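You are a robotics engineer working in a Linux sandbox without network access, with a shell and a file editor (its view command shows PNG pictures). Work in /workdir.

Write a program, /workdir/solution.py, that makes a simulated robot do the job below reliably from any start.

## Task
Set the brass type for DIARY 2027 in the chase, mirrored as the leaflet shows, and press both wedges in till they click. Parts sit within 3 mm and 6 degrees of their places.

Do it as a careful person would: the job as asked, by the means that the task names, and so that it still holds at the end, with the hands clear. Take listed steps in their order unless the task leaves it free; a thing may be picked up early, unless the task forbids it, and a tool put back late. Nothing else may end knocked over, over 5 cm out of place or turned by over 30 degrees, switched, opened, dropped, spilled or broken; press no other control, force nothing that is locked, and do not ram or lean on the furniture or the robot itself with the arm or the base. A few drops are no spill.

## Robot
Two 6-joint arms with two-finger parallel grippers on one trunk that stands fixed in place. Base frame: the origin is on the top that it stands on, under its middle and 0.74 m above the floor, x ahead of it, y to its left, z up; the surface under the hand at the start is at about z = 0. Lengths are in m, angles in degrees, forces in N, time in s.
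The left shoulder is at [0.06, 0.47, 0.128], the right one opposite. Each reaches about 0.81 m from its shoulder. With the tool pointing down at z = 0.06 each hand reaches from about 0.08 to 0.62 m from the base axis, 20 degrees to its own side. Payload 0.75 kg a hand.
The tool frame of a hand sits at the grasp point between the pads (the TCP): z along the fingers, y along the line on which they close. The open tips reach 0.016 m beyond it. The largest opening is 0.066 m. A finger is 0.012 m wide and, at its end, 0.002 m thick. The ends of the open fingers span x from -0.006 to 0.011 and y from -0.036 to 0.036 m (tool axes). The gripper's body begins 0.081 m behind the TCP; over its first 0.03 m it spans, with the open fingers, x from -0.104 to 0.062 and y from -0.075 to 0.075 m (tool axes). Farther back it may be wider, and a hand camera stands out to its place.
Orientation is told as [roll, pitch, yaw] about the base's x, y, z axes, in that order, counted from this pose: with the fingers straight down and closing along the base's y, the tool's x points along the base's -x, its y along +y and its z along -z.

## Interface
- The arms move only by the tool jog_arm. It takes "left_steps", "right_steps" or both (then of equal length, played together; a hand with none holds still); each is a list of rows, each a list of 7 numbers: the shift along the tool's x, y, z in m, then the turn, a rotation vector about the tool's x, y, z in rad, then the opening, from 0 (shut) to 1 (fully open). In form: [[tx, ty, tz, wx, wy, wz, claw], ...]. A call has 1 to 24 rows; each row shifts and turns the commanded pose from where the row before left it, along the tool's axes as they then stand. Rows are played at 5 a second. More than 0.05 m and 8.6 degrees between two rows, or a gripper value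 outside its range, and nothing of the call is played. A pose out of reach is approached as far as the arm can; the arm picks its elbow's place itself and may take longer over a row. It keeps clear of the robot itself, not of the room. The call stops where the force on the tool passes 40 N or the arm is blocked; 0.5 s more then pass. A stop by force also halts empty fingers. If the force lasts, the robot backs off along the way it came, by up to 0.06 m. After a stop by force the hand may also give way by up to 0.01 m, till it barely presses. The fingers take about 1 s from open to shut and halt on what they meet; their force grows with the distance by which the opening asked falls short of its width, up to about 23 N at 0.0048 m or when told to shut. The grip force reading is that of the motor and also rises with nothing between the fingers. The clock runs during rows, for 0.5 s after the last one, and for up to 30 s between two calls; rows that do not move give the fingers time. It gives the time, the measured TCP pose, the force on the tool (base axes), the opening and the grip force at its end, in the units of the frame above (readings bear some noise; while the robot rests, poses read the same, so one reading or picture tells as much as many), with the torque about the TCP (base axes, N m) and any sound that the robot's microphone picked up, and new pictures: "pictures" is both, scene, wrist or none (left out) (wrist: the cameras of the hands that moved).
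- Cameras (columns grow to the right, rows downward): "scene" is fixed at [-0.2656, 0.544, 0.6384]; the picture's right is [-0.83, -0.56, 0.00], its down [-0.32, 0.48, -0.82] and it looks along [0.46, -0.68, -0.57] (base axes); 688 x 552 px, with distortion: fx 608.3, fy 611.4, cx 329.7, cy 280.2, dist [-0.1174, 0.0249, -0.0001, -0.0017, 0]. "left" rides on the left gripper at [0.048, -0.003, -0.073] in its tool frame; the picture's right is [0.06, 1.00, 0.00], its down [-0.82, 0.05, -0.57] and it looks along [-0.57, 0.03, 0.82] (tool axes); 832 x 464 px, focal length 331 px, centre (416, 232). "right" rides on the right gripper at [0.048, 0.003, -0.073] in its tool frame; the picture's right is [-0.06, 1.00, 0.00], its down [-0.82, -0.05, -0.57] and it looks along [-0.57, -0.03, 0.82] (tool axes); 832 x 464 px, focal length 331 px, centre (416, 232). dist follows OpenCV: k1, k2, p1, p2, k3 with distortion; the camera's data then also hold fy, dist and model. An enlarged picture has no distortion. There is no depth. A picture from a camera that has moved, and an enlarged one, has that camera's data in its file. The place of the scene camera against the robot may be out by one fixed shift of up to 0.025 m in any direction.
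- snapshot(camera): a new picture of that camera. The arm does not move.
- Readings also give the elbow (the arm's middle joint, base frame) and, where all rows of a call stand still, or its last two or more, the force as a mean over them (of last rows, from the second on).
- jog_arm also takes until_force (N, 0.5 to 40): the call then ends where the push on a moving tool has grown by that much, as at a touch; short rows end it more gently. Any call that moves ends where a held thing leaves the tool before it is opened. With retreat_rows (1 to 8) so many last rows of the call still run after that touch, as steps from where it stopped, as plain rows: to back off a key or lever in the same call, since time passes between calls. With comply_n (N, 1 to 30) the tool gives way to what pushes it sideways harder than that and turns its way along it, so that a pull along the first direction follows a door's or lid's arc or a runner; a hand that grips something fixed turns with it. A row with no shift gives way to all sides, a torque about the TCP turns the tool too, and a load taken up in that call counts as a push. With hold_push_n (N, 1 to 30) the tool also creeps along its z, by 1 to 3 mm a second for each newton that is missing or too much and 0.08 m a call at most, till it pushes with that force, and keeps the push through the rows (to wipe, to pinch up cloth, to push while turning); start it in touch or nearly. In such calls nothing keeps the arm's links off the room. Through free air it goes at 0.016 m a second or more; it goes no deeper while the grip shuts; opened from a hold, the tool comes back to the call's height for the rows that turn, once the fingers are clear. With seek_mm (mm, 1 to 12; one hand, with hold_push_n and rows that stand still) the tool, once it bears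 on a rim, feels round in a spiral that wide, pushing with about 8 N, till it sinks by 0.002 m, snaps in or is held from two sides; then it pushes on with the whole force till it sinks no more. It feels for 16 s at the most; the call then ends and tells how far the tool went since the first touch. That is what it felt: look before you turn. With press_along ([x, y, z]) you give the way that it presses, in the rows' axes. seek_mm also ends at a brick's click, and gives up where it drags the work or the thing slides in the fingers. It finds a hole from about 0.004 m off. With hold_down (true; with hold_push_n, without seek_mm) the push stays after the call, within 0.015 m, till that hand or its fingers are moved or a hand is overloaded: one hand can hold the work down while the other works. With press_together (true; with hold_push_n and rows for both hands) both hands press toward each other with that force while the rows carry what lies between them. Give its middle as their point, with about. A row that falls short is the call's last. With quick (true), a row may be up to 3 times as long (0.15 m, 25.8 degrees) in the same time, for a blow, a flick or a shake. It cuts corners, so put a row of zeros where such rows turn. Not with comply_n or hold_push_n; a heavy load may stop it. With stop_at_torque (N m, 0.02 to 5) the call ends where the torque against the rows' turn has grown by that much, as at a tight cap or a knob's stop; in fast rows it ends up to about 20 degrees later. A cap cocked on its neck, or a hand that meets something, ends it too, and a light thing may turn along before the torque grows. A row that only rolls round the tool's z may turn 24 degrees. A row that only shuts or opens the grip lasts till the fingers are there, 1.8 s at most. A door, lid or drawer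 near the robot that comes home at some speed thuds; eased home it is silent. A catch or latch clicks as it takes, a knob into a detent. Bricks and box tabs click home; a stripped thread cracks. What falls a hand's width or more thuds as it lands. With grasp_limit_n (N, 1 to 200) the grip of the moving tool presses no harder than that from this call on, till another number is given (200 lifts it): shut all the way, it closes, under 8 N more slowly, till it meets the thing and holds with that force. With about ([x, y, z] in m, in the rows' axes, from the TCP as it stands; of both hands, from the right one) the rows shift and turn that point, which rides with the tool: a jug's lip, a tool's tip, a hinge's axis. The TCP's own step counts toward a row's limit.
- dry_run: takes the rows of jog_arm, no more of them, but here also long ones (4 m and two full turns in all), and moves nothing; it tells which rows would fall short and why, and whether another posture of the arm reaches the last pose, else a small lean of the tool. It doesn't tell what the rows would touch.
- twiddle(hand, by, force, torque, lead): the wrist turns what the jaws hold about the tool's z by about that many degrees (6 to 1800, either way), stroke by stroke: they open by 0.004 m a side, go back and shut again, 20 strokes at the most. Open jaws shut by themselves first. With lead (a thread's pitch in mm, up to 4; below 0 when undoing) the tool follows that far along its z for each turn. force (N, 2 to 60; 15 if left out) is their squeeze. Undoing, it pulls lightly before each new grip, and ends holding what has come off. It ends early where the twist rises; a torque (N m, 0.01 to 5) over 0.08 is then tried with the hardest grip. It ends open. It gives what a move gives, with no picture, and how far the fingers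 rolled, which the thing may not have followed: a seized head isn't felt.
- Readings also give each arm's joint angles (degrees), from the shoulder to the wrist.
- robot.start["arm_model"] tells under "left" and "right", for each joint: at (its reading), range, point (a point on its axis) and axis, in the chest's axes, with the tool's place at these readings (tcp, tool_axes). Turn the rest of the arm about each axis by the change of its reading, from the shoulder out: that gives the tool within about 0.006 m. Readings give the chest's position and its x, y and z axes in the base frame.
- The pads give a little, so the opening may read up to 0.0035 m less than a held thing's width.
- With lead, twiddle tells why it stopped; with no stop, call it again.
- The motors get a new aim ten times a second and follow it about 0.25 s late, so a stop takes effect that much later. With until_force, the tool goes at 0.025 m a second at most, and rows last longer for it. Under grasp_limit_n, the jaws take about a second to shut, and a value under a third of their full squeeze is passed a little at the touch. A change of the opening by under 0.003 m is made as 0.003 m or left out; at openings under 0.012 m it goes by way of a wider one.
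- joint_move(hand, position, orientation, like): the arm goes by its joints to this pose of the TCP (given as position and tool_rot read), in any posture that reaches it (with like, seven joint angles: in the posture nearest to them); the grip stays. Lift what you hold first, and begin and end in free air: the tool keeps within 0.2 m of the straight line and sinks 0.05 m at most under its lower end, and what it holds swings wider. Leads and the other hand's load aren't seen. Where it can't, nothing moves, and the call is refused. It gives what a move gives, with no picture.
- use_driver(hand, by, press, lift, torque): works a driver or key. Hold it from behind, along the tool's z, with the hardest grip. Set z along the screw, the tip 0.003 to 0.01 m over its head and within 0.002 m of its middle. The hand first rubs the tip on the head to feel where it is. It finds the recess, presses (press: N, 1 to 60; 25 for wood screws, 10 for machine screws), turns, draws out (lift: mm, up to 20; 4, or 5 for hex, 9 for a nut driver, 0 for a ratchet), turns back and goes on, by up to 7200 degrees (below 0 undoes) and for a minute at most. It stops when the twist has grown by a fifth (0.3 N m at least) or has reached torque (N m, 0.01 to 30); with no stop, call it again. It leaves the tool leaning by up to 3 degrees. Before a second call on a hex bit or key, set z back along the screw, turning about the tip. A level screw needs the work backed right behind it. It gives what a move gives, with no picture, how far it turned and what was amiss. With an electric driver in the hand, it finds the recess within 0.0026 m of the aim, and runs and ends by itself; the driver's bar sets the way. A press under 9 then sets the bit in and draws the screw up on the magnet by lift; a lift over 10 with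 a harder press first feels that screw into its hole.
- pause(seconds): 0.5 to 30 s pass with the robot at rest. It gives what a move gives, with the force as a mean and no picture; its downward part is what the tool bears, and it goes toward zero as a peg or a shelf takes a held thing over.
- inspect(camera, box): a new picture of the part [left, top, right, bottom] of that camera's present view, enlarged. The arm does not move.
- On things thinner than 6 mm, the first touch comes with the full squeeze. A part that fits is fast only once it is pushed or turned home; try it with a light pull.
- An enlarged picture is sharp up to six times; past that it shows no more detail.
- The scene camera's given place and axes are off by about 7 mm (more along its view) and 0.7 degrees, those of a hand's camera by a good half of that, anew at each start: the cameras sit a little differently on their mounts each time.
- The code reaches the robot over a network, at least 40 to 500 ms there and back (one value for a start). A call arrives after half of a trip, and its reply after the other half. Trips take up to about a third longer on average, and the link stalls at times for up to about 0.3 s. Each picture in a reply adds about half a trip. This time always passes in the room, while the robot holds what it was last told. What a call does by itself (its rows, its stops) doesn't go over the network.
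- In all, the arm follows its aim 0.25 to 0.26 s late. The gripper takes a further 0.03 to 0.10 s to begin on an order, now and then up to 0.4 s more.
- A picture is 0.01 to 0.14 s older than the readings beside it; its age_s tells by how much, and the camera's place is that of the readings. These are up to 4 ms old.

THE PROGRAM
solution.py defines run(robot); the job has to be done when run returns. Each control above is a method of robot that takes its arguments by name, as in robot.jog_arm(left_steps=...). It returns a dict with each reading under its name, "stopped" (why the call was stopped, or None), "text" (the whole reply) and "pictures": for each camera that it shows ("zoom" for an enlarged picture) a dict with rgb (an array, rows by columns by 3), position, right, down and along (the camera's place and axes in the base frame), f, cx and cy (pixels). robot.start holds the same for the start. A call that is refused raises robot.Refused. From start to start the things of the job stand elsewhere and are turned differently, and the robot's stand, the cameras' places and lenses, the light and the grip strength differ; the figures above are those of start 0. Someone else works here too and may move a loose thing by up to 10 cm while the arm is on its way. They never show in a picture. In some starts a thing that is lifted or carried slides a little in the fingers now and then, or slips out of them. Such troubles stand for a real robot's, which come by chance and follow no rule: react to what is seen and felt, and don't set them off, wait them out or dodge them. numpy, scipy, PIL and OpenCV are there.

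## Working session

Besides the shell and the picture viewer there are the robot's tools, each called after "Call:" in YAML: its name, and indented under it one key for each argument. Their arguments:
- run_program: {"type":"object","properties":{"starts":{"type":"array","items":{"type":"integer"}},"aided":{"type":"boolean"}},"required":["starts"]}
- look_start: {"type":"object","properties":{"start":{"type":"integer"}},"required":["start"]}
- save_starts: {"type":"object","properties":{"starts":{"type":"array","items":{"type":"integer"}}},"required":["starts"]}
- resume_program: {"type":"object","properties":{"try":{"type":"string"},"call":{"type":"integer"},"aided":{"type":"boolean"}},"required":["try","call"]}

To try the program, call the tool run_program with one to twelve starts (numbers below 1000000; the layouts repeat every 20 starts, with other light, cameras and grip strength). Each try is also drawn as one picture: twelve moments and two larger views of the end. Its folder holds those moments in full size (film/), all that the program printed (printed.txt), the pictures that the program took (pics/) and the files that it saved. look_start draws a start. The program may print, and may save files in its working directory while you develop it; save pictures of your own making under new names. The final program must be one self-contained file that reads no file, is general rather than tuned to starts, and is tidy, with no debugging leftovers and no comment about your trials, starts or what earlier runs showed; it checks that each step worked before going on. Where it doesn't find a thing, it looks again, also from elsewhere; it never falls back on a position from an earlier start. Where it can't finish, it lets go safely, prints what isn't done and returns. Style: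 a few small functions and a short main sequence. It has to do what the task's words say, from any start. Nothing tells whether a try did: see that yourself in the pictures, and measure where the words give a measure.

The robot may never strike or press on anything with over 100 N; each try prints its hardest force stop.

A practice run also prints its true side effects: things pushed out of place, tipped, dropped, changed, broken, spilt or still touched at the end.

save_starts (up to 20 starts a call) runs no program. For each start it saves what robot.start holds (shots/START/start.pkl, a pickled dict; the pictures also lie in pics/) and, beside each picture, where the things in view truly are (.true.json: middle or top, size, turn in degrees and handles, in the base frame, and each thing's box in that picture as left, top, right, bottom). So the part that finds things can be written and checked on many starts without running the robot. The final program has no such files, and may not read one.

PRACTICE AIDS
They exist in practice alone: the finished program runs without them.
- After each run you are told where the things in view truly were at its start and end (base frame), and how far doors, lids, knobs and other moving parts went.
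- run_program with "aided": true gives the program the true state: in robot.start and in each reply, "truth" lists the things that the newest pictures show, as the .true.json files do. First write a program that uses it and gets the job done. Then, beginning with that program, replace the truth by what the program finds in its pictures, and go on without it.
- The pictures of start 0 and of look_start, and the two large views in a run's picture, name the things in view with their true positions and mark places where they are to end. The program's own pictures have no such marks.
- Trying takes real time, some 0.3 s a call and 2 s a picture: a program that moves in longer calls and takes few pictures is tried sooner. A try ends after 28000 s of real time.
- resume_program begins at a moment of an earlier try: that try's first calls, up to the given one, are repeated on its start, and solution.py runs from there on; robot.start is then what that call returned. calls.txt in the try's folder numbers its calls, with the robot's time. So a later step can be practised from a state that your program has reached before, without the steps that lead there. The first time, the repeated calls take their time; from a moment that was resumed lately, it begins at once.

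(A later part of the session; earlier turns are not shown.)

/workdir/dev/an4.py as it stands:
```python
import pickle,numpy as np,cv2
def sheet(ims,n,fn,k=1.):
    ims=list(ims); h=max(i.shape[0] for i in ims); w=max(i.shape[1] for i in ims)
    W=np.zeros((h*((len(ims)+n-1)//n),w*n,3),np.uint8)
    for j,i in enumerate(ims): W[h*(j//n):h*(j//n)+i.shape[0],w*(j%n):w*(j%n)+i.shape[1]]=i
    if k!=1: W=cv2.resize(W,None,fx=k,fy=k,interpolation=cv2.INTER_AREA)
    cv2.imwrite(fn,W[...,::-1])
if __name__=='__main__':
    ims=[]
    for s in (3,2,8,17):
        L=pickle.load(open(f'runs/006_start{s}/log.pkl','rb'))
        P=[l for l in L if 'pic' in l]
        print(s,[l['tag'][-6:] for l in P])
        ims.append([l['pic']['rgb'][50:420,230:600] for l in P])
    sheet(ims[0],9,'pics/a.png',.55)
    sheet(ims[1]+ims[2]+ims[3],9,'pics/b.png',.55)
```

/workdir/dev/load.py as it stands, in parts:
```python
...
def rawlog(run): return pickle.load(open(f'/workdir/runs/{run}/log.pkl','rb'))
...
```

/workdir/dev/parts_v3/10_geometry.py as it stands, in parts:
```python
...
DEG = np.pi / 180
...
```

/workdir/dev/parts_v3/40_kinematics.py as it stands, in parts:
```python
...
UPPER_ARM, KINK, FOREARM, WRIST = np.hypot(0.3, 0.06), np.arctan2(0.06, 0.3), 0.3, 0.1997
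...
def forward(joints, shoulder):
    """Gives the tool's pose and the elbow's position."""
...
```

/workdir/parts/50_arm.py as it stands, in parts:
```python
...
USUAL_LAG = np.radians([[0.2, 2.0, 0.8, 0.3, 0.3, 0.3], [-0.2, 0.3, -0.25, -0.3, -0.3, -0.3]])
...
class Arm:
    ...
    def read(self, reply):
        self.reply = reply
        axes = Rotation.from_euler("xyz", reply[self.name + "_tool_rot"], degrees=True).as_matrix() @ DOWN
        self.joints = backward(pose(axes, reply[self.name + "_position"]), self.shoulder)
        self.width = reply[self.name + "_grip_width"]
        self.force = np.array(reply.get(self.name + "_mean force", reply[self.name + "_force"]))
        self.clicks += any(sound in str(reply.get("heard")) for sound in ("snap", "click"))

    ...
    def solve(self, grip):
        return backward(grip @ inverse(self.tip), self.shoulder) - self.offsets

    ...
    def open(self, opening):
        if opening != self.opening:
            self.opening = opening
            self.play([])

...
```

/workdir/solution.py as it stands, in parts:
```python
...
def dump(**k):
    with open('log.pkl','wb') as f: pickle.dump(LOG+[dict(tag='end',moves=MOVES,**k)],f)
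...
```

View /workdir/runs/021_start56/film.png

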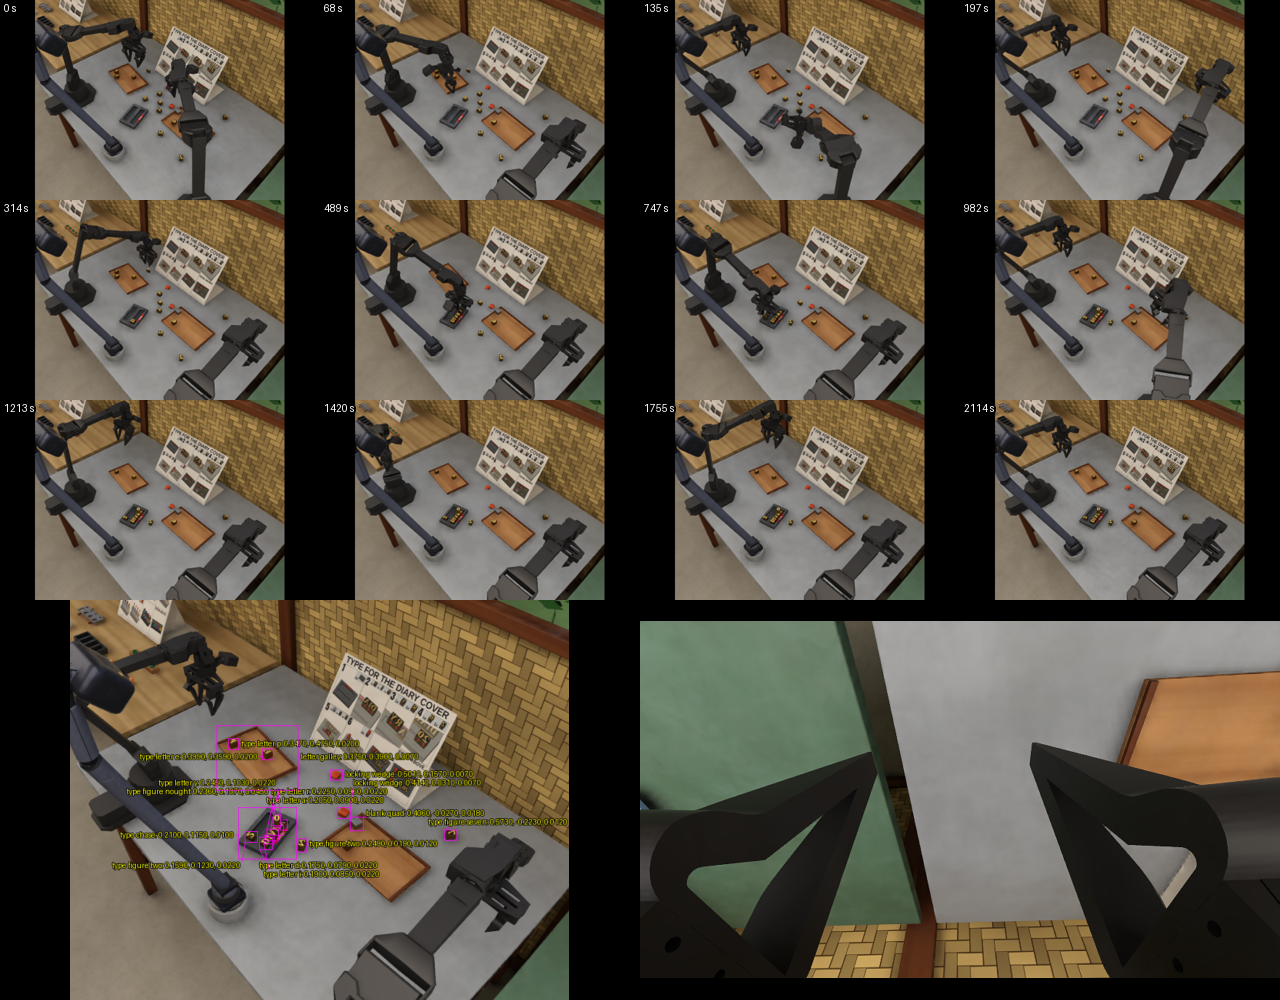

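```bash
cd /workdir && cat > dev/t32.py <<'E'
exec(open('/workdir/dev/load.py').read())
run,t0,t1=sys.argv[1],float(sys.argv[2]),float(sys.argv[3])
M=rawlog(run)[-1]['moves']; prev={}
d=lambda x:' '.join(f'{v:5.2f}' for v in np.degrees(x))
for m in M:
    p=prev.get(m['h']); prev[m['h']]=m
    if p and t0<m['time']<t1:
        print(round(m['time'],1),m['h'][0],[c for c in m['chain'] if c not in('play','follow','slide')][0][:6].ljust(6),'dcmd',d(m['command']-p['command']),'| dq',d(m['joints']-p['joints']),'| err',d((m['joints']-m['command'])[:5]),'| lag0',d(m['lag'][0][:5]),'lag1',d(m['lag'][1][:5]))
E
python dev/t32.py 021_start56 618 650; echo; python dev/t32.py 021_start56 738 760; python - <<'E'
import glob,re,numpy as np,collections
for pat in ('019','021'):
  for f in sorted(glob.glob(f'/workdir/runs/{pat}*/notes.txt')):
    out=[]
    for l in open(f):
        m=re.match(r'   lower (-?1) \[([^\]]*)\] \[([^\]]*)\]',l)
        if m:
            w=np.array(m.group(2).split(),float); v=np.array(m.group(3).split(),float); s=int(m.group(1))
            if w[0]==-2: out.append(f'{-s*v[1]:.0f}/{v[2]:.0f}')
    print(f.split('/')[3],' '.join(out))
E
```

```text
618.2 l settle dcmd -0.51  0.83  4.65  0.08 -4.16  0.20 | dq -0.67  1.05  3.68  0.17 -4.25  0.26 | err  0.08 -0.08  1.49 -0.36 -0.76 | lag0  0.23  0.99  2.45 -0.45 -0.66 lag1  0.44 -0.30  0.14  0.10 -0.39
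619.6 l settle dcmd -0.21 -1.29 -2.31  0.47 -0.27 -0.61 | dq -0.10  0.21 -1.19  0.31 -0.40 -0.36 | err  0.18  1.42  2.61 -0.52 -0.88 | lag0  0.08  0.99  2.45 -0.45 -0.76 lag1  0.44 -0.08  1.49 -0.36 -0.39
620.8 l settle dcmd  0.26 -0.43 -0.16  0.16  0.49  0.56 | dq  0.11 -0.20 -0.12  0.10  0.36  0.49 | err  0.03  1.65  2.65 -0.57 -1.01 | lag0  0.08  1.42  2.61 -0.45 -0.76 lag1  0.18 -0.08  1.49 -0.52 -0.88
622.0 l settle dcmd  0.15 -0.23 -0.04  0.05  0.13 -0.26 | dq  0.04  0.03 -0.16  0.12  0.06 -0.08 | err -0.07  1.91  2.53 -0.50 -1.08 | lag0  0.08  1.65  2.65 -0.45 -0.76 lag1  0.03 -0.08  1.49 -0.57 -1.01
623.3 l settle dcmd -0.20  2.58  2.99 -0.16 -2.94 -0.05 | dq  0.07  0.35  2.30 -0.07 -2.77  0.04 | err  0.19 -0.32  1.84 -0.42 -0.91 | lag0  0.08  1.91  2.53 -0.45 -0.76 lag1 -0.07 -0.08  1.49 -0.50 -1.08
624.5 l settle dcmd -0.11  0.24 -1.05  0.00  0.32 -0.09 | dq -0.12  0.14  0.06  0.07 -0.08 -0.13 | err  0.19 -0.42  2.94 -0.35 -1.31 | lag0  0.19  1.91  2.53 -0.42 -0.91 lag1 -0.07 -0.32  1.75 -0.50 -1.08
625.7 l open   dcmd  0.00  0.00  0.00  0.00  0.00  0.00 | dq -0.01  0.06 -0.11  0.00  0.05 -0.01 | err  0.18 -0.36  2.83 -0.35 -1.26 | lag0  0.19  1.91  2.80 -0.42 -0.91 lag1 -0.07 -0.42  1.75 -0.50 -1.31
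627.9 l pick   dcmd  0.00 -3.59 -6.12  0.19  7.49 -0.59 | dq -0.05 -0.98 -5.88  0.12  7.51 -0.51 | err  0.12  2.25  3.07 -0.42 -1.24 | lag0  0.19  1.91  2.80 -0.42 -0.91 lag1 -0.07 -0.42  1.75 -0.50 -1.31
636.6 l sweep  dcmd -4.86 -36.72 60.57  8.70 -12.86 -167.99 | dq -4.84 -36.99 58.04  8.65 -11.88 -168.11 | err  0.14  1.97  0.54 -0.47 -0.26 | lag0  0.19  2.25  2.80 -0.42 -0.91 lag1 -0.07 -0.42  1.75 -0.42 -1.24
638.6 l settle dcmd -0.28  4.20  2.87  0.58 -3.68 -0.46 | dq -0.15  1.91  2.92  0.50 -3.74 -0.18 | err  0.27 -0.31  0.59 -0.55 -0.33 | lag0  0.14  1.97  2.80 -0.42 -0.26 lag1 -0.07 -0.42  0.54 -0.47 -1.24
640.2 l settle dcmd  0.37  1.29  1.13 -0.16 -2.54 -0.21 | dq  0.07  1.55  0.92  0.05 -2.13 -0.47 | err -0.03 -0.05  0.38 -0.34  0.09 | lag0  0.27  1.97  2.80 -0.42 -0.33 lag1 -0.07 -0.31  0.59 -0.55 -1.24
642.2 l move   dcmd -0.33  0.40  0.39 -0.08 -1.01  0.43 | dq -0.24  0.45  0.51 -0.05 -1.31  0.28 | err  0.06 -0.00  0.50 -0.30 -0.21 | lag0  0.27  1.97  2.80 -0.34  0.09 lag1 -0.03 -0.05  0.38 -0.55 -1.24
644.0 l move   dcmd  0.34  0.96 -3.92 -0.02  1.86  0.09 | dq  0.16  0.85 -2.83 -0.16  1.27  0.19 | err -0.12 -0.11  1.58 -0.43 -0.80 | lag0  0.27  1.97  2.80 -0.34  0.09 lag1 -0.03 -0.05  0.38 -0.55 -1.24
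646.7 l move   dcmd  0.00 -3.62  5.62  0.51 -5.60 -0.75 | dq  0.16 -2.39  4.21  0.34 -5.10 -0.39 | err  0.04  1.12  0.17 -0.60 -0.30 | lag0  0.27  1.97  2.80 -0.34  0.09 lag1 -0.03 -0.05  0.38 -0.55 -1.24
648.9 l insert dcmd  0.00 -4.70 -6.65 -0.52  8.79  1.23 | dq  0.01 -3.76 -5.31 -0.27  8.58  0.70 | err  0.05  2.07  1.51 -0.36 -0.51 | lag0  0.27  1.97  2.80 -0.34  0.09 lag1 -0.03 -0.05  0.38 -0.55 -1.24

739.7 l sweep  dcmd -5.18 -37.09 60.29  8.80 -12.91 -167.80 | dq -5.04 -37.66 58.54  8.66 -12.38 -167.95 | err  0.15  2.12  0.32 -0.57 -0.16 | lag0  0.07  2.69  2.07 -0.36 -0.76 lag1 -0.12 -0.23  1.50 -0.42 -0.69
741.7 l settle dcmd -0.47  4.33  2.52  0.95 -3.25 -0.66 | dq -0.61  2.02  2.93  1.04 -3.57 -0.71 | err  0.01 -0.18  0.73 -0.48 -0.48 | lag0  0.15  2.12  2.07 -0.36 -0.16 lag1 -0.12 -0.23  0.32 -0.57 -0.69
742.9 l settle dcmd  0.27 -2.36 -1.75 -0.21  0.53  0.32 | dq  0.07  0.02 -1.61 -0.10  1.06  0.34 | err -0.18  2.19  0.87 -0.37  0.05 | lag0  0.01  2.12  2.07 -0.36 -0.48 lag1 -0.12 -0.18  0.73 -0.48 -0.69
744.0 l settle dcmd  0.06 -0.07  1.34  0.00 -0.20 -0.28 | dq  0.07 -0.08  0.54  0.05 -0.04 -0.22 | err -0.17  2.19  0.07 -0.32  0.21 | lag0  0.01  2.19  0.87 -0.37 -0.48 lag1 -0.18 -0.18  0.73 -0.48  0.05
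745.2 l settle dcmd  0.00  0.00  0.66  0.02 -0.70 -0.07 | dq  0.07 -0.04  0.56 -0.07 -0.54  0.03 | err -0.11  2.15 -0.03 -0.40  0.38 | lag0  0.01  2.19  0.87 -0.37  0.21 lag1 -0.17 -0.18  0.07 -0.48  0.05
746.8 l settle dcmd  0.10  3.64  1.41 -0.09 -2.76 -0.07 | dq  0.01  1.54  1.54  0.02 -2.86 -0.41 | err -0.20  0.05  0.10 -0.29  0.27 | lag0  0.01  2.19  0.87 -0.40  0.38 lag1 -0.17 -0.18 -0.03 -0.48  0.05
748.0 l settle dcmd  0.03 -2.37 -0.90 -0.11  0.33  0.16 | dq  0.01 -0.05  0.00 -0.09 -0.07  0.06 | err -0.22  2.38  1.00 -0.28 -0.13 | lag0  0.01  2.19  0.87 -0.29  0.27 lag1 -0.20  0.05  0.10 -0.48  0.05
749.2 l settle dcmd  0.00 -0.19 -0.14  0.00  0.17  0.28 | dq  0.04 -0.22 -0.18  0.01  0.19  0.09 | err -0.18  2.35  0.96 -0.26 -0.11 | lag0  0.01  2.38  1.00 -0.28  0.27 lag1 -0.22  0.05  0.10 -0.48 -0.13
751.2 l move   dcmd  0.08  2.98  1.11 -0.06 -1.07  0.19 | dq  0.12  0.48  0.68 -0.24 -1.16  0.60 | err -0.13 -0.15  0.53 -0.44 -0.20 | lag0  0.01  2.35  0.96 -0.28  0.27 lag1 -0.22  0.05  0.10 -0.48 -0.11
753.2 l move   dcmd -0.18  0.97 -2.36  0.17  0.91 -0.18 | dq  0.06  1.09 -1.44  0.07  0.83  0.16 | err  0.10 -0.03  1.44 -0.54 -0.28 | lag0  0.01  2.35  0.96 -0.28  0.27 lag1 -0.22  0.05  0.10 -0.48 -0.11
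754.8 l move   dcmd -0.11 -3.92  4.09  0.34 -4.65 -0.62 | dq -0.05 -1.77  3.08  0.20 -4.32 -0.77 | err  0.17  2.12  0.44 -0.68  0.05 | lag0  0.01  2.35  0.96 -0.28  0.27 lag1 -0.22  0.05  0.10 -0.48 -0.11
756.5 l move   dcmd -0.26 -3.85  6.38  0.97 -8.73 -1.54 | dq -0.31 -4.16  6.49  1.06 -8.97 -1.42 | err  0.12  1.80  0.55 -0.59 -0.19 | lag0  0.01  2.35  0.96 -0.28  0.27 lag1 -0.22  0.05  0.10 -0.48 -0.11
758.5 l slide_ dcmd -0.82  2.39 -0.92  0.04  0.45 -0.86 | dq -0.77  0.50 -0.16  0.30  0.05 -1.18 | err  0.17 -0.09  1.30 -0.32 -0.59 | lag0  0.01  2.35  0.96 -0.28  0.27 lag1 -0.22  0.05  0.10 -0.48 -0.11
759.7 l open   dcmd  0.00  0.00  0.00  0.00  0.00  0.00 | dq -0.07  0.05 -0.03 -0.00 -0.01 -0.07 | err  0.10 -0.03  1.27 -0.32 -0.60 | lag0  0.01  2.35  0.96 -0.28  0.27 lag1 -0.22  0.05  0.10 -0.48 -0.11
019_start45 1/7 2/9 2/9 2/10 2/11 2/9 2/10 2/9 1/6 1/7 3/10
019_start48 2/10 2/8 2/11 2/10 1/6 2/10 2/6 3/12 2/10 1/8 3/11 3/10 3/10
019_start49 3/9 2/9 1/5 2/9 2/8 2/11 2/10 2/9 2/9 2/10 3/10 3/9
019_start50 2/9 2/9 1/7 2/9 2/9 2/9 2/10 1/10 1/9 2/10 2/9
019_start52 2/7 2/10 1/6 2/9 2/10 1/5 2/8 1/6 2/11 3/11 3/11 3/10 2/7
019_start53 2/7 2/7 2/7 2/8 2/8 2/11 1/7 2/7 2/12 2/8 3/8 2/8
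019_start54 2/8 2/8 2/10 1/6 2/10 1/9 2/10 2/10 2/9 1/8 3/9 2/8
019_start55 2/7 2/7 2/10 2/7 3/12 2/9 2/9 2/6 2/9 2/10 3/9 2/10
019_start58 2/7 2/8 2/8 2/7 2/7 2/9 1/6 2/11 1/7 1/7 3/9 2/8
019_start59 2/8 2/7 2/7 2/9 2/11 2/9 2/9 1/8 3/12 2/9 3/10 3/10
019_start60 2/7 1/6 2/11 5/12 2/6 2/11 1/7 1/8 2/7 2/11 2/10 3/9 3/11
019_start61 2/7 2/7 2/8 1/8 2/11 2/10 2/10
021_start56 2/8 2/10 2/8 2/9 2/8 10/15 13/15 12/14 1/8
021_start57 2/6 2/10 2/10 2/8 3/11 2/9 2/10 2/8 2/8 2/10 3/9 7/12 3/10
021_start62 1/7 2/7 2/10 2/10 2/9 2/11 2/8 2/8 2/11 5/14 5/12 2/11 2/8 3/11
021_start63 2/9 1/8 1/8 2/9 2/8 2/7 2/8 2/7 2/11 1/6 2/12 2/10 0/9 2/10 3/12
021_start64 2/10 2/9 2/6 2/6 1/11 2/7 1/7 2/9 2/10 2/11 3/10 4/10
021_start65 2/10 3/11 2/10 2/8 2/10 2/7 2/8 2/9 2/11 2/10 2/10 1/6 2/8 3/9 3/11
021_start66 3/12 2/9 3/12 3/12 5/12 2/10 2/7 2/7 4/11 2/9 2/8 2/10 2/9 1/8 2/10 2/11 2/7 2/6 4/11
021_start67 2/10 2/9 2/11 2/10 2/10 2/10 2/8 2/10 1/8 1/8 3/10 3/10 3/10
021_start68 2/9 2/8 2/10 2/11 2/11 2/10 1/5 2/8 2/7 1/6 2/9 3/10 3/10 3/10 2/7
021_start70 2/8 3/12 2/11 2/10 1/8 2/12 2/7 2/11 2/8 2/11 2/9 3/9 3/9
021_start80 2/9 2/9 1/7 2/10 2/7 1/7 2/8 2/7 1/7 3/12 3/13 3/9 3/9
021_start81 0/8 2/9 2/8 2/8 1/9 6/12 2/8 2/10 1/7 2/8 1/7 3/10 2/10
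```

```bash
cd /workdir && cat > dev/t33.py <<'E'
exec(open('/workdir/dev/load.py').read())
import os
try: MM_=pickle.load(open('/tmp/moves.pkl','rb'))
except Exception:
    MM_={r:rawlog(r)[-1]['moves'] for r in sorted(os.listdir('runs')) if r[:3] in('019','021')}; pickle.dump(MM_,open('/tmp/moves.pkl','wb'))
def test(far,near,width=0):
    res=[]; low=[]
    for r,M in MM_.items():
        lag={h:USUAL_LAG.copy() for h in('left','right')}; prev={}
        for m in M:
            h=m['h']; p=prev.get(h); prev[h]=m
            if p is None or m['stopped'] or p['stopped'] or 'follow' not in m['chain']: continue
            dc,dq,err=m['command']-p['command'],m['joints']-p['joints'],m['joints']-m['command']
            sweep='sweep' in m['chain']; free=sweep or 'settle' in m['chain'] or m['chain'][2] in('pick','let_go')
            L=lag[h]; e=np.full(6,np.nan)
            for j in range(6):
                if abs(dc[j])<.03*DEG: continue
                s=int(dc[j]>0); d=err[j]-L[s,j]
                if abs(dq[j])>.15*DEG and dq[j]*dc[j]>0: e[j]=d
                if free:
                    L[s,j]+=d; L[1-s,j]+=d*(far if sweep else near)
                    if sweep: L[1-s,j]+=width*((USUAL_LAG[1-s,j]-USUAL_LAG[s,j])-(L[1-s,j]-L[s,j]))
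            lag[h]=np.clip(L,USUAL_LAG-2*DEG,USUAL_LAG+2*DEG)
            if free and not sweep: res.append(e)
    R=np.degrees(np.array(res)); print(far,near,width,'rms',np.round(np.sqrt(np.nanmean(R**2,0)),3),'p99',np.round(np.nanpercentile(np.abs(R),99,axis=0),2))
for a in ((0,0),(.5,0),(1,0),(1,.3),(1,.5),(1,.7),(.7,.5),(1,0,.3),(1,.3,.3),(1,.5,.3),(1,.5,1),(.7,.3,.3)): test(*a)
E
python dev/t33.py
```

```text
0 0 0 rms [0.174 0.358 0.338 0.299 0.306 0.338] p99 [0.55 1.5  1.01 1.06 0.85 1.06]
0.5 0 0 rms [0.154 0.328 0.326 0.284 0.301 0.325] p99 [0.46 1.35 0.93 1.04 0.81 0.98]
1 0 0 rms [0.153 0.32  0.342 0.304 0.321 0.357] p99 [0.45 1.23 1.02 1.04 0.92 1.2 ]
1 0.3 0 rms [0.145 0.31  0.326 0.29  0.309 0.338] p99 [0.4  1.16 0.97 0.95 0.86 1.06]
1 0.5 0 rms [0.141 0.31  0.32  0.285 0.304 0.33 ] p99 [0.38 1.11 0.93 0.98 0.83 1.03]
1 0.7 0 rms [0.138 0.315 0.315 0.286 0.301 0.326] p99 [0.38 1.06 0.9  0.97 0.83 1.03]
0.7 0.5 0 rms [0.145 0.338 0.318 0.277 0.296 0.317] p99 [0.41 1.25 0.91 0.94 0.8  1.  ]
1 0 0.3 rms [0.147 0.303 0.326 0.304 0.305 0.334] p99 [0.4  1.09 0.95 1.01 0.85 0.98]
1 0.3 0.3 rms [0.145 0.306 0.318 0.303 0.299 0.329] p99 [0.4  1.08 0.95 0.94 0.82 0.97]
1 0.5 0.3 rms [0.146 0.315 0.317 0.31  0.298 0.333] p99 [0.4  1.07 0.95 0.99 0.81 1.  ]
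1 0.5 1 rms [0.159 0.356 0.334 0.356 0.309 0.362] p99 [0.41 1.11 0.99 1.04 0.82 1.02]
0.7 0.3 0.3 rms [0.144 0.314 0.313 0.298 0.294 0.324] p99 [0.42 1.08 0.92 0.96 0.8  0.95]
```

```bash
cd /workdir && for s in 65 66 68; do echo "== $s"; grep -v "^   held\|^   chase\|examine\|hover" runs/021_start$s/notes.txt | grep -B17 "does not go into" | cut -c1-130; done
```

```text
== 65
   lower 1 [-0.7  5. ] [ 4.3  1.2  8.7  6.8 -0.9  0. ] [-3.82  5.82  0.2 ]
   error [ 0.94 -0.77  0.05 -0.19 -0.31  0.23]
   lower 1 [4.  9.7] [ 0.4  1.5  9.2  8.8 -0.1  0.1] [ 0.45 -1.4   0.74]
   lower 1 [-2.   9.7] [-1.8 -1.6  7.4  9.   0.1  0.3] [ 3.8  -4.82 -1.32]
   lower 1 [-0.7  5. ] [ 5.3  0.5  8.6  7.  -0.9 -0.5] [-3.33  5.2  -0.83]
   lower 1 [-3.   9.7] [-1.7 -1.6  7.   8.9  0.1  0.1] [ 4.56 -5.96 -1.17]
   lower 1 [-0.7  5. ] [ 5.3  0.2  8.7  6.9 -1.  -0.1] [-3.18  4.91 -0.51]
   lower 1 [-4.   9.7] [-1.8 -1.6  7.3  8.9  0.3  0.1] [ 5.19 -5.68 -1.54]
   lower 1 [-0.7  5. ] [ 5.1  0.5  8.6  7.  -0.7 -0.3] [-3.39  4.83 -1.19]
   error [ 0.06  0.23  0.01  0.01 -0.05 -0.19]
   lower 1 [4.  9.7] [-0.8  2.1  9.3  8.9 -0.1 -0.1] [ 1.16 -1.18  0.4 ]
   lower 1 [-2.   9.7] [-0.6 -1.8  8.3  9.1  0.2  0.1] [ 3.58 -5.29 -1.05]
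   lower 1 [-0.7  5. ] [ 3.7  1.4  9.   7.1 -0.5 -0.2] [-3.5   7.54 -1.41]
   lower 1 [-3.   9.7] [-1.  -2.2 10.3  9.1  0.1  0.2] [ 5.18 -5.64 -1.54]
   lower 1 [-0.7  5. ] [ 3.6  2.   9.2  7.1 -0.5 -0.1] [-3.08  7.73 -0.59]
   lower 1 [-4.   9.7] [-0.8 -1.9  8.9  9.2  0.1  0.3] [ 5.83 -6.23 -1.22]
   lower 1 [-0.7  5. ] [ 3.8  1.6  8.8  7.1 -0.3  0. ] [-3.58  8.86 -0.52]
TROUBLE the Y does not go into its slot 685 518
== 66
   gripped 0.0 [ 0.1  0.  -1.4  0.   0.   0. ]
TROUBLE the fingers did not close on the A 613 274
A left [485.3  69.7  11.4  -0.2  -0.1 164. ] seat [ 0.08 -0.02 -1.  ] 698
   gripped 0.0246 [ 1.8  0.  -2.2  0.   0.   0. ]
   error [-0.86  0.8   1.13  0.19  0.02  0.09]
   lower 1 [4.  9.7] [-1.2  3.1  9.   9.3  0.2 -0. ] [-0.77  1.04  5.58]
   lower 1 [-2.   9.7] [-2.2 -2.6 11.8  9.6  0.2 -0. ] [ 2.45 -5.21 -1.28]
   lower 1 [-0.7  5. ] [-2.9  2.5 11.2  7.3  0.8 -0.2] [-2.46  4.6  -1.14]
   error [ 0.32 -0.47 -0.76 -0.16 -0.17  0.09]
   lower 1 [4.  9.7] [ 0.2  3.2 11.3  8.9  0.4 -0.2] [ 0.38 -0.78  0.76]
   lower 1 [4.  8.2] [ 1.1  2.9  8.7  9.   0.1 -0.3] [-0.52  0.27  6.63]
   lower 1 [-2.   9.7] [ 0.3 -2.7 11.6  9.3  0.1 -0.2] [ 2.84 -5.8  -0.81]
   lower 1 [-0.7  5. ] [-1.8  5.2 15.3  7.5  0.6  0.1] [-2.24  4.14 -0.83]
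   error [ 0.38  0.21  0.4  -0.13  0.03  0.16]
   lower 1 [4.  9.7] [-0.4  0.3 10.1  8.9  0.   0.1] [ 0.22 -0.71  0.58]
   lower 1 [-2.   9.7] [-0.9 -4.9 12.2  9.1  0.1  0.2] [ 2.7  -5.02 -1.45]
   lower 1 [-0.7  5. ] [-3.   3.4 13.7  7.3  0.5  0.1] [-2.04  4.24 -0.99]
TROUBLE the A does not go into its slot 778 689
--
   error [ 1.09  0.5   0.81  0.18 -0.04  0.03]
   lower -1 [4.  9.7] [ 0.  -1.2  8.6 -9.  -0.1 -0.1] [-0.36  0.17  8.  ]
   lower -1 [-2.   9.7] [ 1.1  2.2  9.9 -9.3  0.1  0.1] [ 3.59 10.9  -1.32]
   lower -1 [-0.7  5. ] [-2.4 -1.1  8.8 -6.9  0.5  0.3] [-3.43 -6.62  0.67]
   lower -1 [-3.   9.7] [ 1.3  2.2 10.6 -9.4  0.1  0.5] [ 3.88  9.88 -0.88]
   lower -1 [-0.7  5. ] [-1.6 -0.6  8.5 -7.2  0.4 -0. ] [-3.38 -6.85  0.99]
   lower -1 [-4.   9.7] [ 3.2  2.2 10.  -9.3 -0.1  0.4] [ 3.6  10.84 -1.13]
   lower -1 [-0.7  5. ] [-1.5 -2.   8.8 -7.1  0.5  0.4] [-3.56 -6.56  1.13]
   error [-0.19 -0.67  0.06 -0.11  0.11  0.19]
   lower -1 [4.  9.7] [-0.2 -2.4 12.6 -9.   0.1 -0.1] [0.16 0.69 1.62]
   lower -1 [4.  8.2] [-0.6 -2.   9.8 -8.9  0.1 -0.1] [ 0.   -0.59  1.28]
   lower -1 [-2.   9.7] [-0.4  2.4 11.1 -9.2 -0.   0. ] [ 3.35  7.79 -1.11]
   lower -1 [-0.7  5. ] [-3.1  1.7  7.5 -6.8  0.3 -0.3] [-3.17 -5.96 -0.94]
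   lower -1 [-3.   9.7] [ 0.4  2.3 10.9 -8.7  0.   0.2] [ 3.37  8.86 -0.93]
   lower -1 [-0.7  5. ] [-2.3  1.8  8.8 -6.8  0.3 -0.3] [-2.91 -5.34 -0.2 ]
   lower -1 [-4.   9.7] [-0.7  6.3 12.4 -8.8  0.1  0. ] [ 3.36  7.07 -0.32]
   lower -1 [-0.7  5. ] [-2.7  0.9  8.  -6.9  0.2 -0.3] [-2.41 -5.69  0.19]
TROUBLE the quad does not go into its slot 1330 1446
== 68
wedge left [ 154.9  222.4    6.9 -155.1   89.8  -15.5] seat [ 0.54 -0.46 -0.71] 1073
   gripped 0.0238 [ 0.5  0.   0.2  0.   0.  -0. ]
   error [-0.76  0.57 -0.39  0.06 -0.15 -0.13]
   lower 1 [4.  9.7] [-1.1  2.3  9.4  9.2  0.2 -0. ] [ 0.53 -0.5   1.53]
   lower 1 [-2.   9.7] [ 1.7 -2.   9.1  9.1 -0.4 -0.7] [-3.49  6.94  1.95]
   lower 1 [-0.7  5. ] [-0.7 -1.2  6.1  6.9  0.6  0.3] [3.38 0.14 7.12]
   lower 1 [0. 3.] [-1.6 -0.6  7.7  0.4  1.1  0.3] [2.62 1.29 9.97]
   error [-0.39  0.41 -0.74  0.25  0.23  0.02]
   lower 1 [4.  9.7] [-0.4  2.1  9.3  9.3  0.1  0. ] [ 0.48 -0.53  1.63]
   lower 1 [-2.   9.7] [ 0.2 -3.  10.3  9.3  0.1 -0.3] [-3.46  8.37  2.8 ]
   lower 1 [-0.7  5. ] [ 0.2 -1.6  6.8  6.8  0.3  0.3] [2.51 2.03 7.55]
   lower 1 [0. 3.] [-0.8 -1.3  8.1  0.2  0.6  0.3] [ 2.85  0.57 10.  ]
   error [-0.23  0.25 -0.48  0.18  0.35  0.38]
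   lower 1 [4.  9.7] [-0.1 -0.1  9.8  8.7 -0.1 -0.2] [-1.06  1.96  0.69]
   lower 1 [-2.   9.7] [-0.2 -2.9 10.3  9.5 -0.2 -0.3] [-3.32  6.95  2.08]
   lower 1 [-0.7  5. ] [-0.8 -1.6  6.8  7.   0.3 -0.1] [ 2.51 -0.52  6.22]
   lower 1 [0. 3.] [-1.9 -0.9  8.1  0.3  0.7  0.3] [1.41 0.95 8.96]
TROUBLE the wedge does not go into its slot 1174 1068
```

```bash
cd /workdir && cat > dev/t34.py <<'E'
exec(open('/workdir/dev/load.py').read())
MM_=pickle.load(open('/tmp/moves.pkl','rb'))
def load_of(q):
    def height(q):
        t,e=forward(q,np.zeros(3)); w=t[...,:3,3]-WRIST*t[...,:3,2]
        c=(t@np.array([-.02,0,-.12,1]))[...,:3]
        return 1.0*e[...,2]+.6*w[...,2]+.9*c[...,2]
    return (height(q+1e-4*np.eye(6))-height(q))/1e-4*9.8
D={}
for r,M in MM_.items():
    prev={}
    for m in M:
        h=m['h']; p=prev.get(h); prev[h]=m
        if p is None or m['stopped'] or p['stopped'] or 'follow' not in m['chain']: continue
        dc,dq,err=m['command']-p['command'],m['joints']-p['joints'],m['joints']-m['command']
        sweep='sweep' in m['chain']; free=sweep or 'settle' in m['chain'] or m['chain'][2] in('pick','let_go')
        if free: D.setdefault((r,h),[]).append((m['joints'],dc,dq,err,load_of(m['joints']),np.full(6,sweep),np.full(6,m['time'])))
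D={k:np.array(v) for k,v in D.items()}; pickle.dump(D,open('/tmp/lagdata.pkl','wb'))
for j in range(6):
    C=[];R=[]
    for k,d in D.items():
        q,dc,dq,err,g,sw,t=d[:,:,j].T; ok=(np.abs(dq)>.15*DEG)&(dq*dc>0); s=np.sign(dc)
        A=np.c_[np.ones(len(q)),g,s,s*np.abs(g),s*sw,s*np.log(np.abs(dq)/DEG+1e-3)*(1-sw)][ok]; y=np.degrees(err[ok])
        if len(y)<60: continue
        c=np.linalg.solve(A.T@A+1e-3*np.eye(6),A.T@y); C.append(c); e=y-A@c; R.append([e[sw[ok]==0].std(),e[sw[ok]==1].std(),g[ok].mean(),g[ok].std()])
    print(j,'mean',np.round(np.mean(C,0),2),'sd',np.round(np.std(C,0),2),'res',np.round(np.mean(R,0),3))
E
python dev/t34.py
```

```text
0 mean [-0.02  0.   -0.09  0.   -0.05  0.  ] sd [0.13 0.   0.18 0.   0.21 0.14] res [0.122 0.201 0.    0.   ]
1 mean [ 0.11 -0.15 -0.51 -0.07  0.02 -0.02] sd [0.13 0.02 0.17 0.01 0.13 0.09] res [ 0.187  0.224 -7.41   2.445]
2 mean [-0.05 -0.11 -0.36 -0.02  0.03  0.03] sd [0.57 0.16 0.55 0.12 0.1  0.09] res [ 0.291  0.333 -4.145  0.331]
3 mean [ 0.   -0.47 -0.08 -0.07 -0.04  0.01] sd [0.06 0.4  0.09 0.34 0.09 0.08] res [0.216 0.215 0.005 0.166]
4 mean [-0.05 -0.23 -0.2   0.01  0.02 -0.01] sd [0.18 0.29 0.12 0.31 0.12 0.06] res [ 0.245  0.253 -0.05   0.151]
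5 mean [-0.02 -1.02 -0.1   0.11 -0.07  0.01] sd [0.13 1.72 0.08 1.77 0.11 0.08] res [ 0.27   0.284 -0.001  0.029]
```

```bash
cd /workdir && cat > dev/t35.py <<'E'
import pickle,numpy as np
np.set_printoptions(suppress=True,linewidth=200)
D=pickle.load(open('/tmp/lagdata.pkl','rb')); DEG=np.pi/180
F=np.arange(1,400,.25)
for j in range(6):
    P=[];pk=[];ac=[];pairs=[]
    for k,d in D.items():
        q,dc,dq,err,g,sw,t=d[:,:,j].T; ok=(np.abs(dq)>.15*DEG)&(dq*dc>0); s=np.sign(dc)
        A=np.c_[np.ones(len(q)),g,s,s*np.abs(g)][ok]; y=np.degrees(err[ok])
        if len(y)<120: continue
        c=np.linalg.solve(A.T@A+1e-3*np.eye(4),A.T@y); e=y-A@c; Q=q[ok]; S=s[ok]
        p=np.abs(np.exp(1j*F[:,None]*Q)@e)*2/len(e); P.append(p); pk.append((F[p.argmax()],round(p.max(),2)))
        a,b=np.triu_indices(len(e),1); pairs.append(np.c_[np.abs(Q[a]-Q[b])/DEG,b-a,S[a]*S[b],e[a]*e[b]/e.var()])
    pairs=np.concatenate(pairs)
    print(j,[(float(a),float(b)) for a,b in pk[:12]])
    for same in (1,-1):
        m=pairs[:,2]==same
        print('   same' if same==1 else '   opp ','by angle',np.round([pairs[m&(pairs[:,0]>=a)&(pairs[:,0]<b),3].mean() for a,b in zip([0,.1,.25,.5,1,2,4,8,16],[.1,.25,.5,1,2,4,8,16,32])],2),'by lag',np.round([pairs[m&(pairs[:,1]==n),3].mean() for n in (1,2,3,5,10,20)],2))
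E
python dev/t35.py
```

```text
0 [(200.75, 0.05), (155.25, 0.07), (60.0, 0.14), (58.5, 0.14), (5.25, 0.26), (19.75, 0.16), (142.75, 0.1), (254.75, 0.07)]
   same by angle [ 0.12  0.13  0.09  0.11  0.11  0.04  0.02  0.01 -0.03] by lag [0.25 0.23 0.2  0.19 0.17 0.22]
   opp  by angle [ 0.   -0.01  0.04 -0.02  0.03  0.01  0.01  0.01 -0.  ] by lag [0.37 0.28 0.31 0.28 0.22 0.2 ]
1 [(199.5, 0.08), (43.0, 0.1), (190.5, 0.06), (201.0, 0.07), (246.75, 0.06), (243.75, 0.09), (293.5, 0.08), (201.0, 0.14), (217.75, 0.11), (33.0, 0.12), (110.5, 0.11), (7.0, 0.1)]
   same by angle [ 0.15  0.09  0.08 -0.01  0.01  0.   -0.03 -0.03 -0.02] by lag [0.38 0.31 0.2  0.12 0.15 0.06]
   opp  by angle [ 0.05  0.03  0.03 -0.01 -0.01  0.03  0.01 -0.   -0.01] by lag [0.35 0.19 0.17 0.15 0.09 0.08]
2 [(269.25, 0.13), (2.0, 0.2), (9.25, 0.11), (17.0, 0.12), (3.5, 0.11), (7.0, 0.15), (238.25, 0.12), (186.75, 0.21), (2.75, 0.26), (85.75, 0.12), (2.5, 0.29), (2.75, 0.32)]
   same by angle [ 0.11  0.08  0.09  0.04  0.06  0.03  0.03  0.   -0.01] by lag [0.37 0.3  0.22 0.14 0.14 0.08]
   opp  by angle [ 0.08  0.04  0.07  0.04  0.08  0.05  0.03  0.02 -0.  ] by lag [0.45 0.28 0.25 0.19 0.17 0.1 ]
3 [(46.75, 0.15), (13.75, 0.09), (81.75, 0.07), (20.25, 0.11), (21.25, 0.06), (12.25, 0.12), (16.0, 0.12), (321.0, 0.08), (22.0, 0.1), (139.0, 0.08), (105.5, 0.11)]
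   same by angle [ 0.15  0.15  0.12  0.05  0.07  0.03 -0.   -0.07 -0.1 ] by lag [0.19 0.14 0.06 0.03 0.01 0.05]
   opp  by angle [ 0.04  0.03  0.04  0.04  0.07  0.04  0.01 -0.03  0.02] by lag [0.17 0.09 0.13 0.06 0.08 0.01]
4 [(3.0, 0.1), (4.25, 0.31), (217.0, 0.07), (105.0, 0.09), (152.25, 0.12), (79.0, 0.09), (168.75, 0.11), (4.0, 0.21), (3.25, 0.3), (3.5, 0.12), (151.0, 0.1), (248.25, 0.16)]
   same by angle [ 0.1   0.06  0.08  0.02  0.01  0.03  0.03  0.01 -0.02] by lag [0.36 0.29 0.23 0.19 0.19 0.1 ]
   opp  by angle [0.05 0.12 0.07 0.06 0.02 0.02 0.03 0.02 0.  ] by lag [0.37 0.28 0.22 0.21 0.14 0.18]
5 [(2.25, 0.24), (34.5, 0.31), (2.75, 0.08), (1.5, 0.14), (14.25, 0.17), (32.25, 0.16), (11.0, 0.23), (230.0, 0.13), (56.5, 0.11), (2.0, 0.19), (17.75, 0.1), (2.0, 0.13)]
   same by angle [ 0.16  0.11  0.18  0.11  0.1   0.07  0.03 -0.02 -0.02] by lag [0.22 0.15 0.11 0.01 0.09 0.1 ]
   opp  by angle [ 0.08  0.11  0.08  0.1   0.09  0.1   0.08 -0.02  0.01] by lag [0.21 0.18 0.19 0.1  0.09 0.03]
```

```bash
cd /workdir && cat > dev/t36.py <<'E'
import pickle,numpy as np
np.set_printoptions(suppress=True,linewidth=200)
D=pickle.load(open('/tmp/lagdata.pkl','rb')); DEG=np.pi/180
def test(useg,qb,qs,qw=0,R=.22,minmove=.15,label=''):
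    res=[];rev=[]
    for k,d in D.items():
        x=np.array([[0,0,-.12,0],[.1,-.15,-.5,-.07],[0,-.12,-.25,-.05],[0,-.4,-.1,-.05],[0,-.3,-.2,0],[0,0,-.1,0]]) if useg else np.array([[0,0,-.12,0],[1.2,0,-1,0],[.45,0,-.45,0],[0,0,-.1,0],[0,0,-.2,0],[0,0,-.1,0]])
        P=np.tile(np.diag([.3,.03,.15,.02])**2,(6,1,1)); last=np.zeros(6)
        for q,dc,dq,err,g,sw,t in d:
            s=np.sign(dc); g=g*useg; A=np.c_[np.ones(6),g,s,s*np.abs(g)]
            P[:,0,0]+=(qs if sw[0] else qb)**2; P[:,2,2]+=(qw*sw[0])**2
            e=np.degrees(err)-(A*x).sum(1); ok=(np.abs(dq)>.15*DEG)&(dq*dc>0)
            if not sw[0]: res.append(np.where(ok,e,np.nan)); rev.append(np.where(ok&(s!=last),e,np.nan))
            last=np.where(ok,s,last)
            use=(np.abs(dq)>minmove*DEG)&(dq*dc>0)
            PA=np.einsum('jab,jb->ja',P,A); K=PA/((A*PA).sum(1)+R**2)[:,None]*use[:,None]
            x=x+K*e[:,None]; P=P-K[:,:,None]*PA[:,None]
    f=lambda R:(np.round(np.sqrt(np.nanmean(R**2,0)),3),np.round(np.nanpercentile(np.abs(R),99,axis=0),2))
    print(useg,qb,qs,qw,minmove,*f(np.array(res)),'rev',f(np.array(rev))[0],flush=True)
for a in ((1,.03,.1),(1,.06,.15),(1,.1,.2),(1,.02,.05),(1,.06,.15,.03),(1,.06,.15,0,.22,.03),(0,.06,.2,.08),(0,.06,.3,.15),(0,.06,.2,.03)): test(*a)
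E
python dev/t36.py
```

```text
1 0.03 0.1 0 0.15 [0.123 0.189 0.28  0.239 0.25  0.28 ] [0.34 0.51 0.85 0.82 0.67 0.87] rev [0.131 0.217 0.293 0.226 0.249 0.28 ]
1 0.06 0.15 0 0.15 [0.12  0.187 0.276 0.238 0.251 0.277] [0.33 0.53 0.83 0.78 0.67 0.83] rev [0.125 0.216 0.288 0.226 0.251 0.277]
1 0.1 0.2 0 0.15 [0.119 0.188 0.277 0.24  0.254 0.278] [0.32 0.52 0.82 0.77 0.68 0.88] rev [0.123 0.218 0.29  0.229 0.257 0.279]
1 0.02 0.05 0 0.15 [0.13  0.196 0.291 0.245 0.254 0.289] [0.38 0.54 0.94 0.84 0.71 0.91] rev [0.14  0.222 0.306 0.231 0.251 0.291]
1 0.06 0.15 0.03 0.15 [0.123 0.189 0.28  0.237 0.252 0.28 ] [0.34 0.52 0.82 0.77 0.67 0.9 ] rev [0.132 0.219 0.297 0.224 0.253 0.283]
1 0.06 0.15 0 0.03 [0.117 0.208 0.274 0.237 0.25  0.275] [0.32 0.62 0.81 0.79 0.67 0.83] rev [0.122 0.25  0.285 0.225 0.25  0.275]
0 0.06 0.2 0.08 0.15 [0.131 0.334 0.289 0.246 0.258 0.288] [0.35 1.18 0.85 0.79 0.68 0.87] rev [0.144 0.461 0.31  0.241 0.263 0.294]
0 0.06 0.3 0.15 0.15 [0.139 0.343 0.299 0.252 0.266 0.297] [0.4  1.33 0.91 0.83 0.71 0.86] rev [0.154 0.479 0.325 0.249 0.274 0.304]
0 0.06 0.2 0.03 0.15 [0.121 0.321 0.279 0.241 0.253 0.279] [0.33 1.04 0.82 0.79 0.67 0.87] rev [0.128 0.432 0.293 0.232 0.254 0.28 ]
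```

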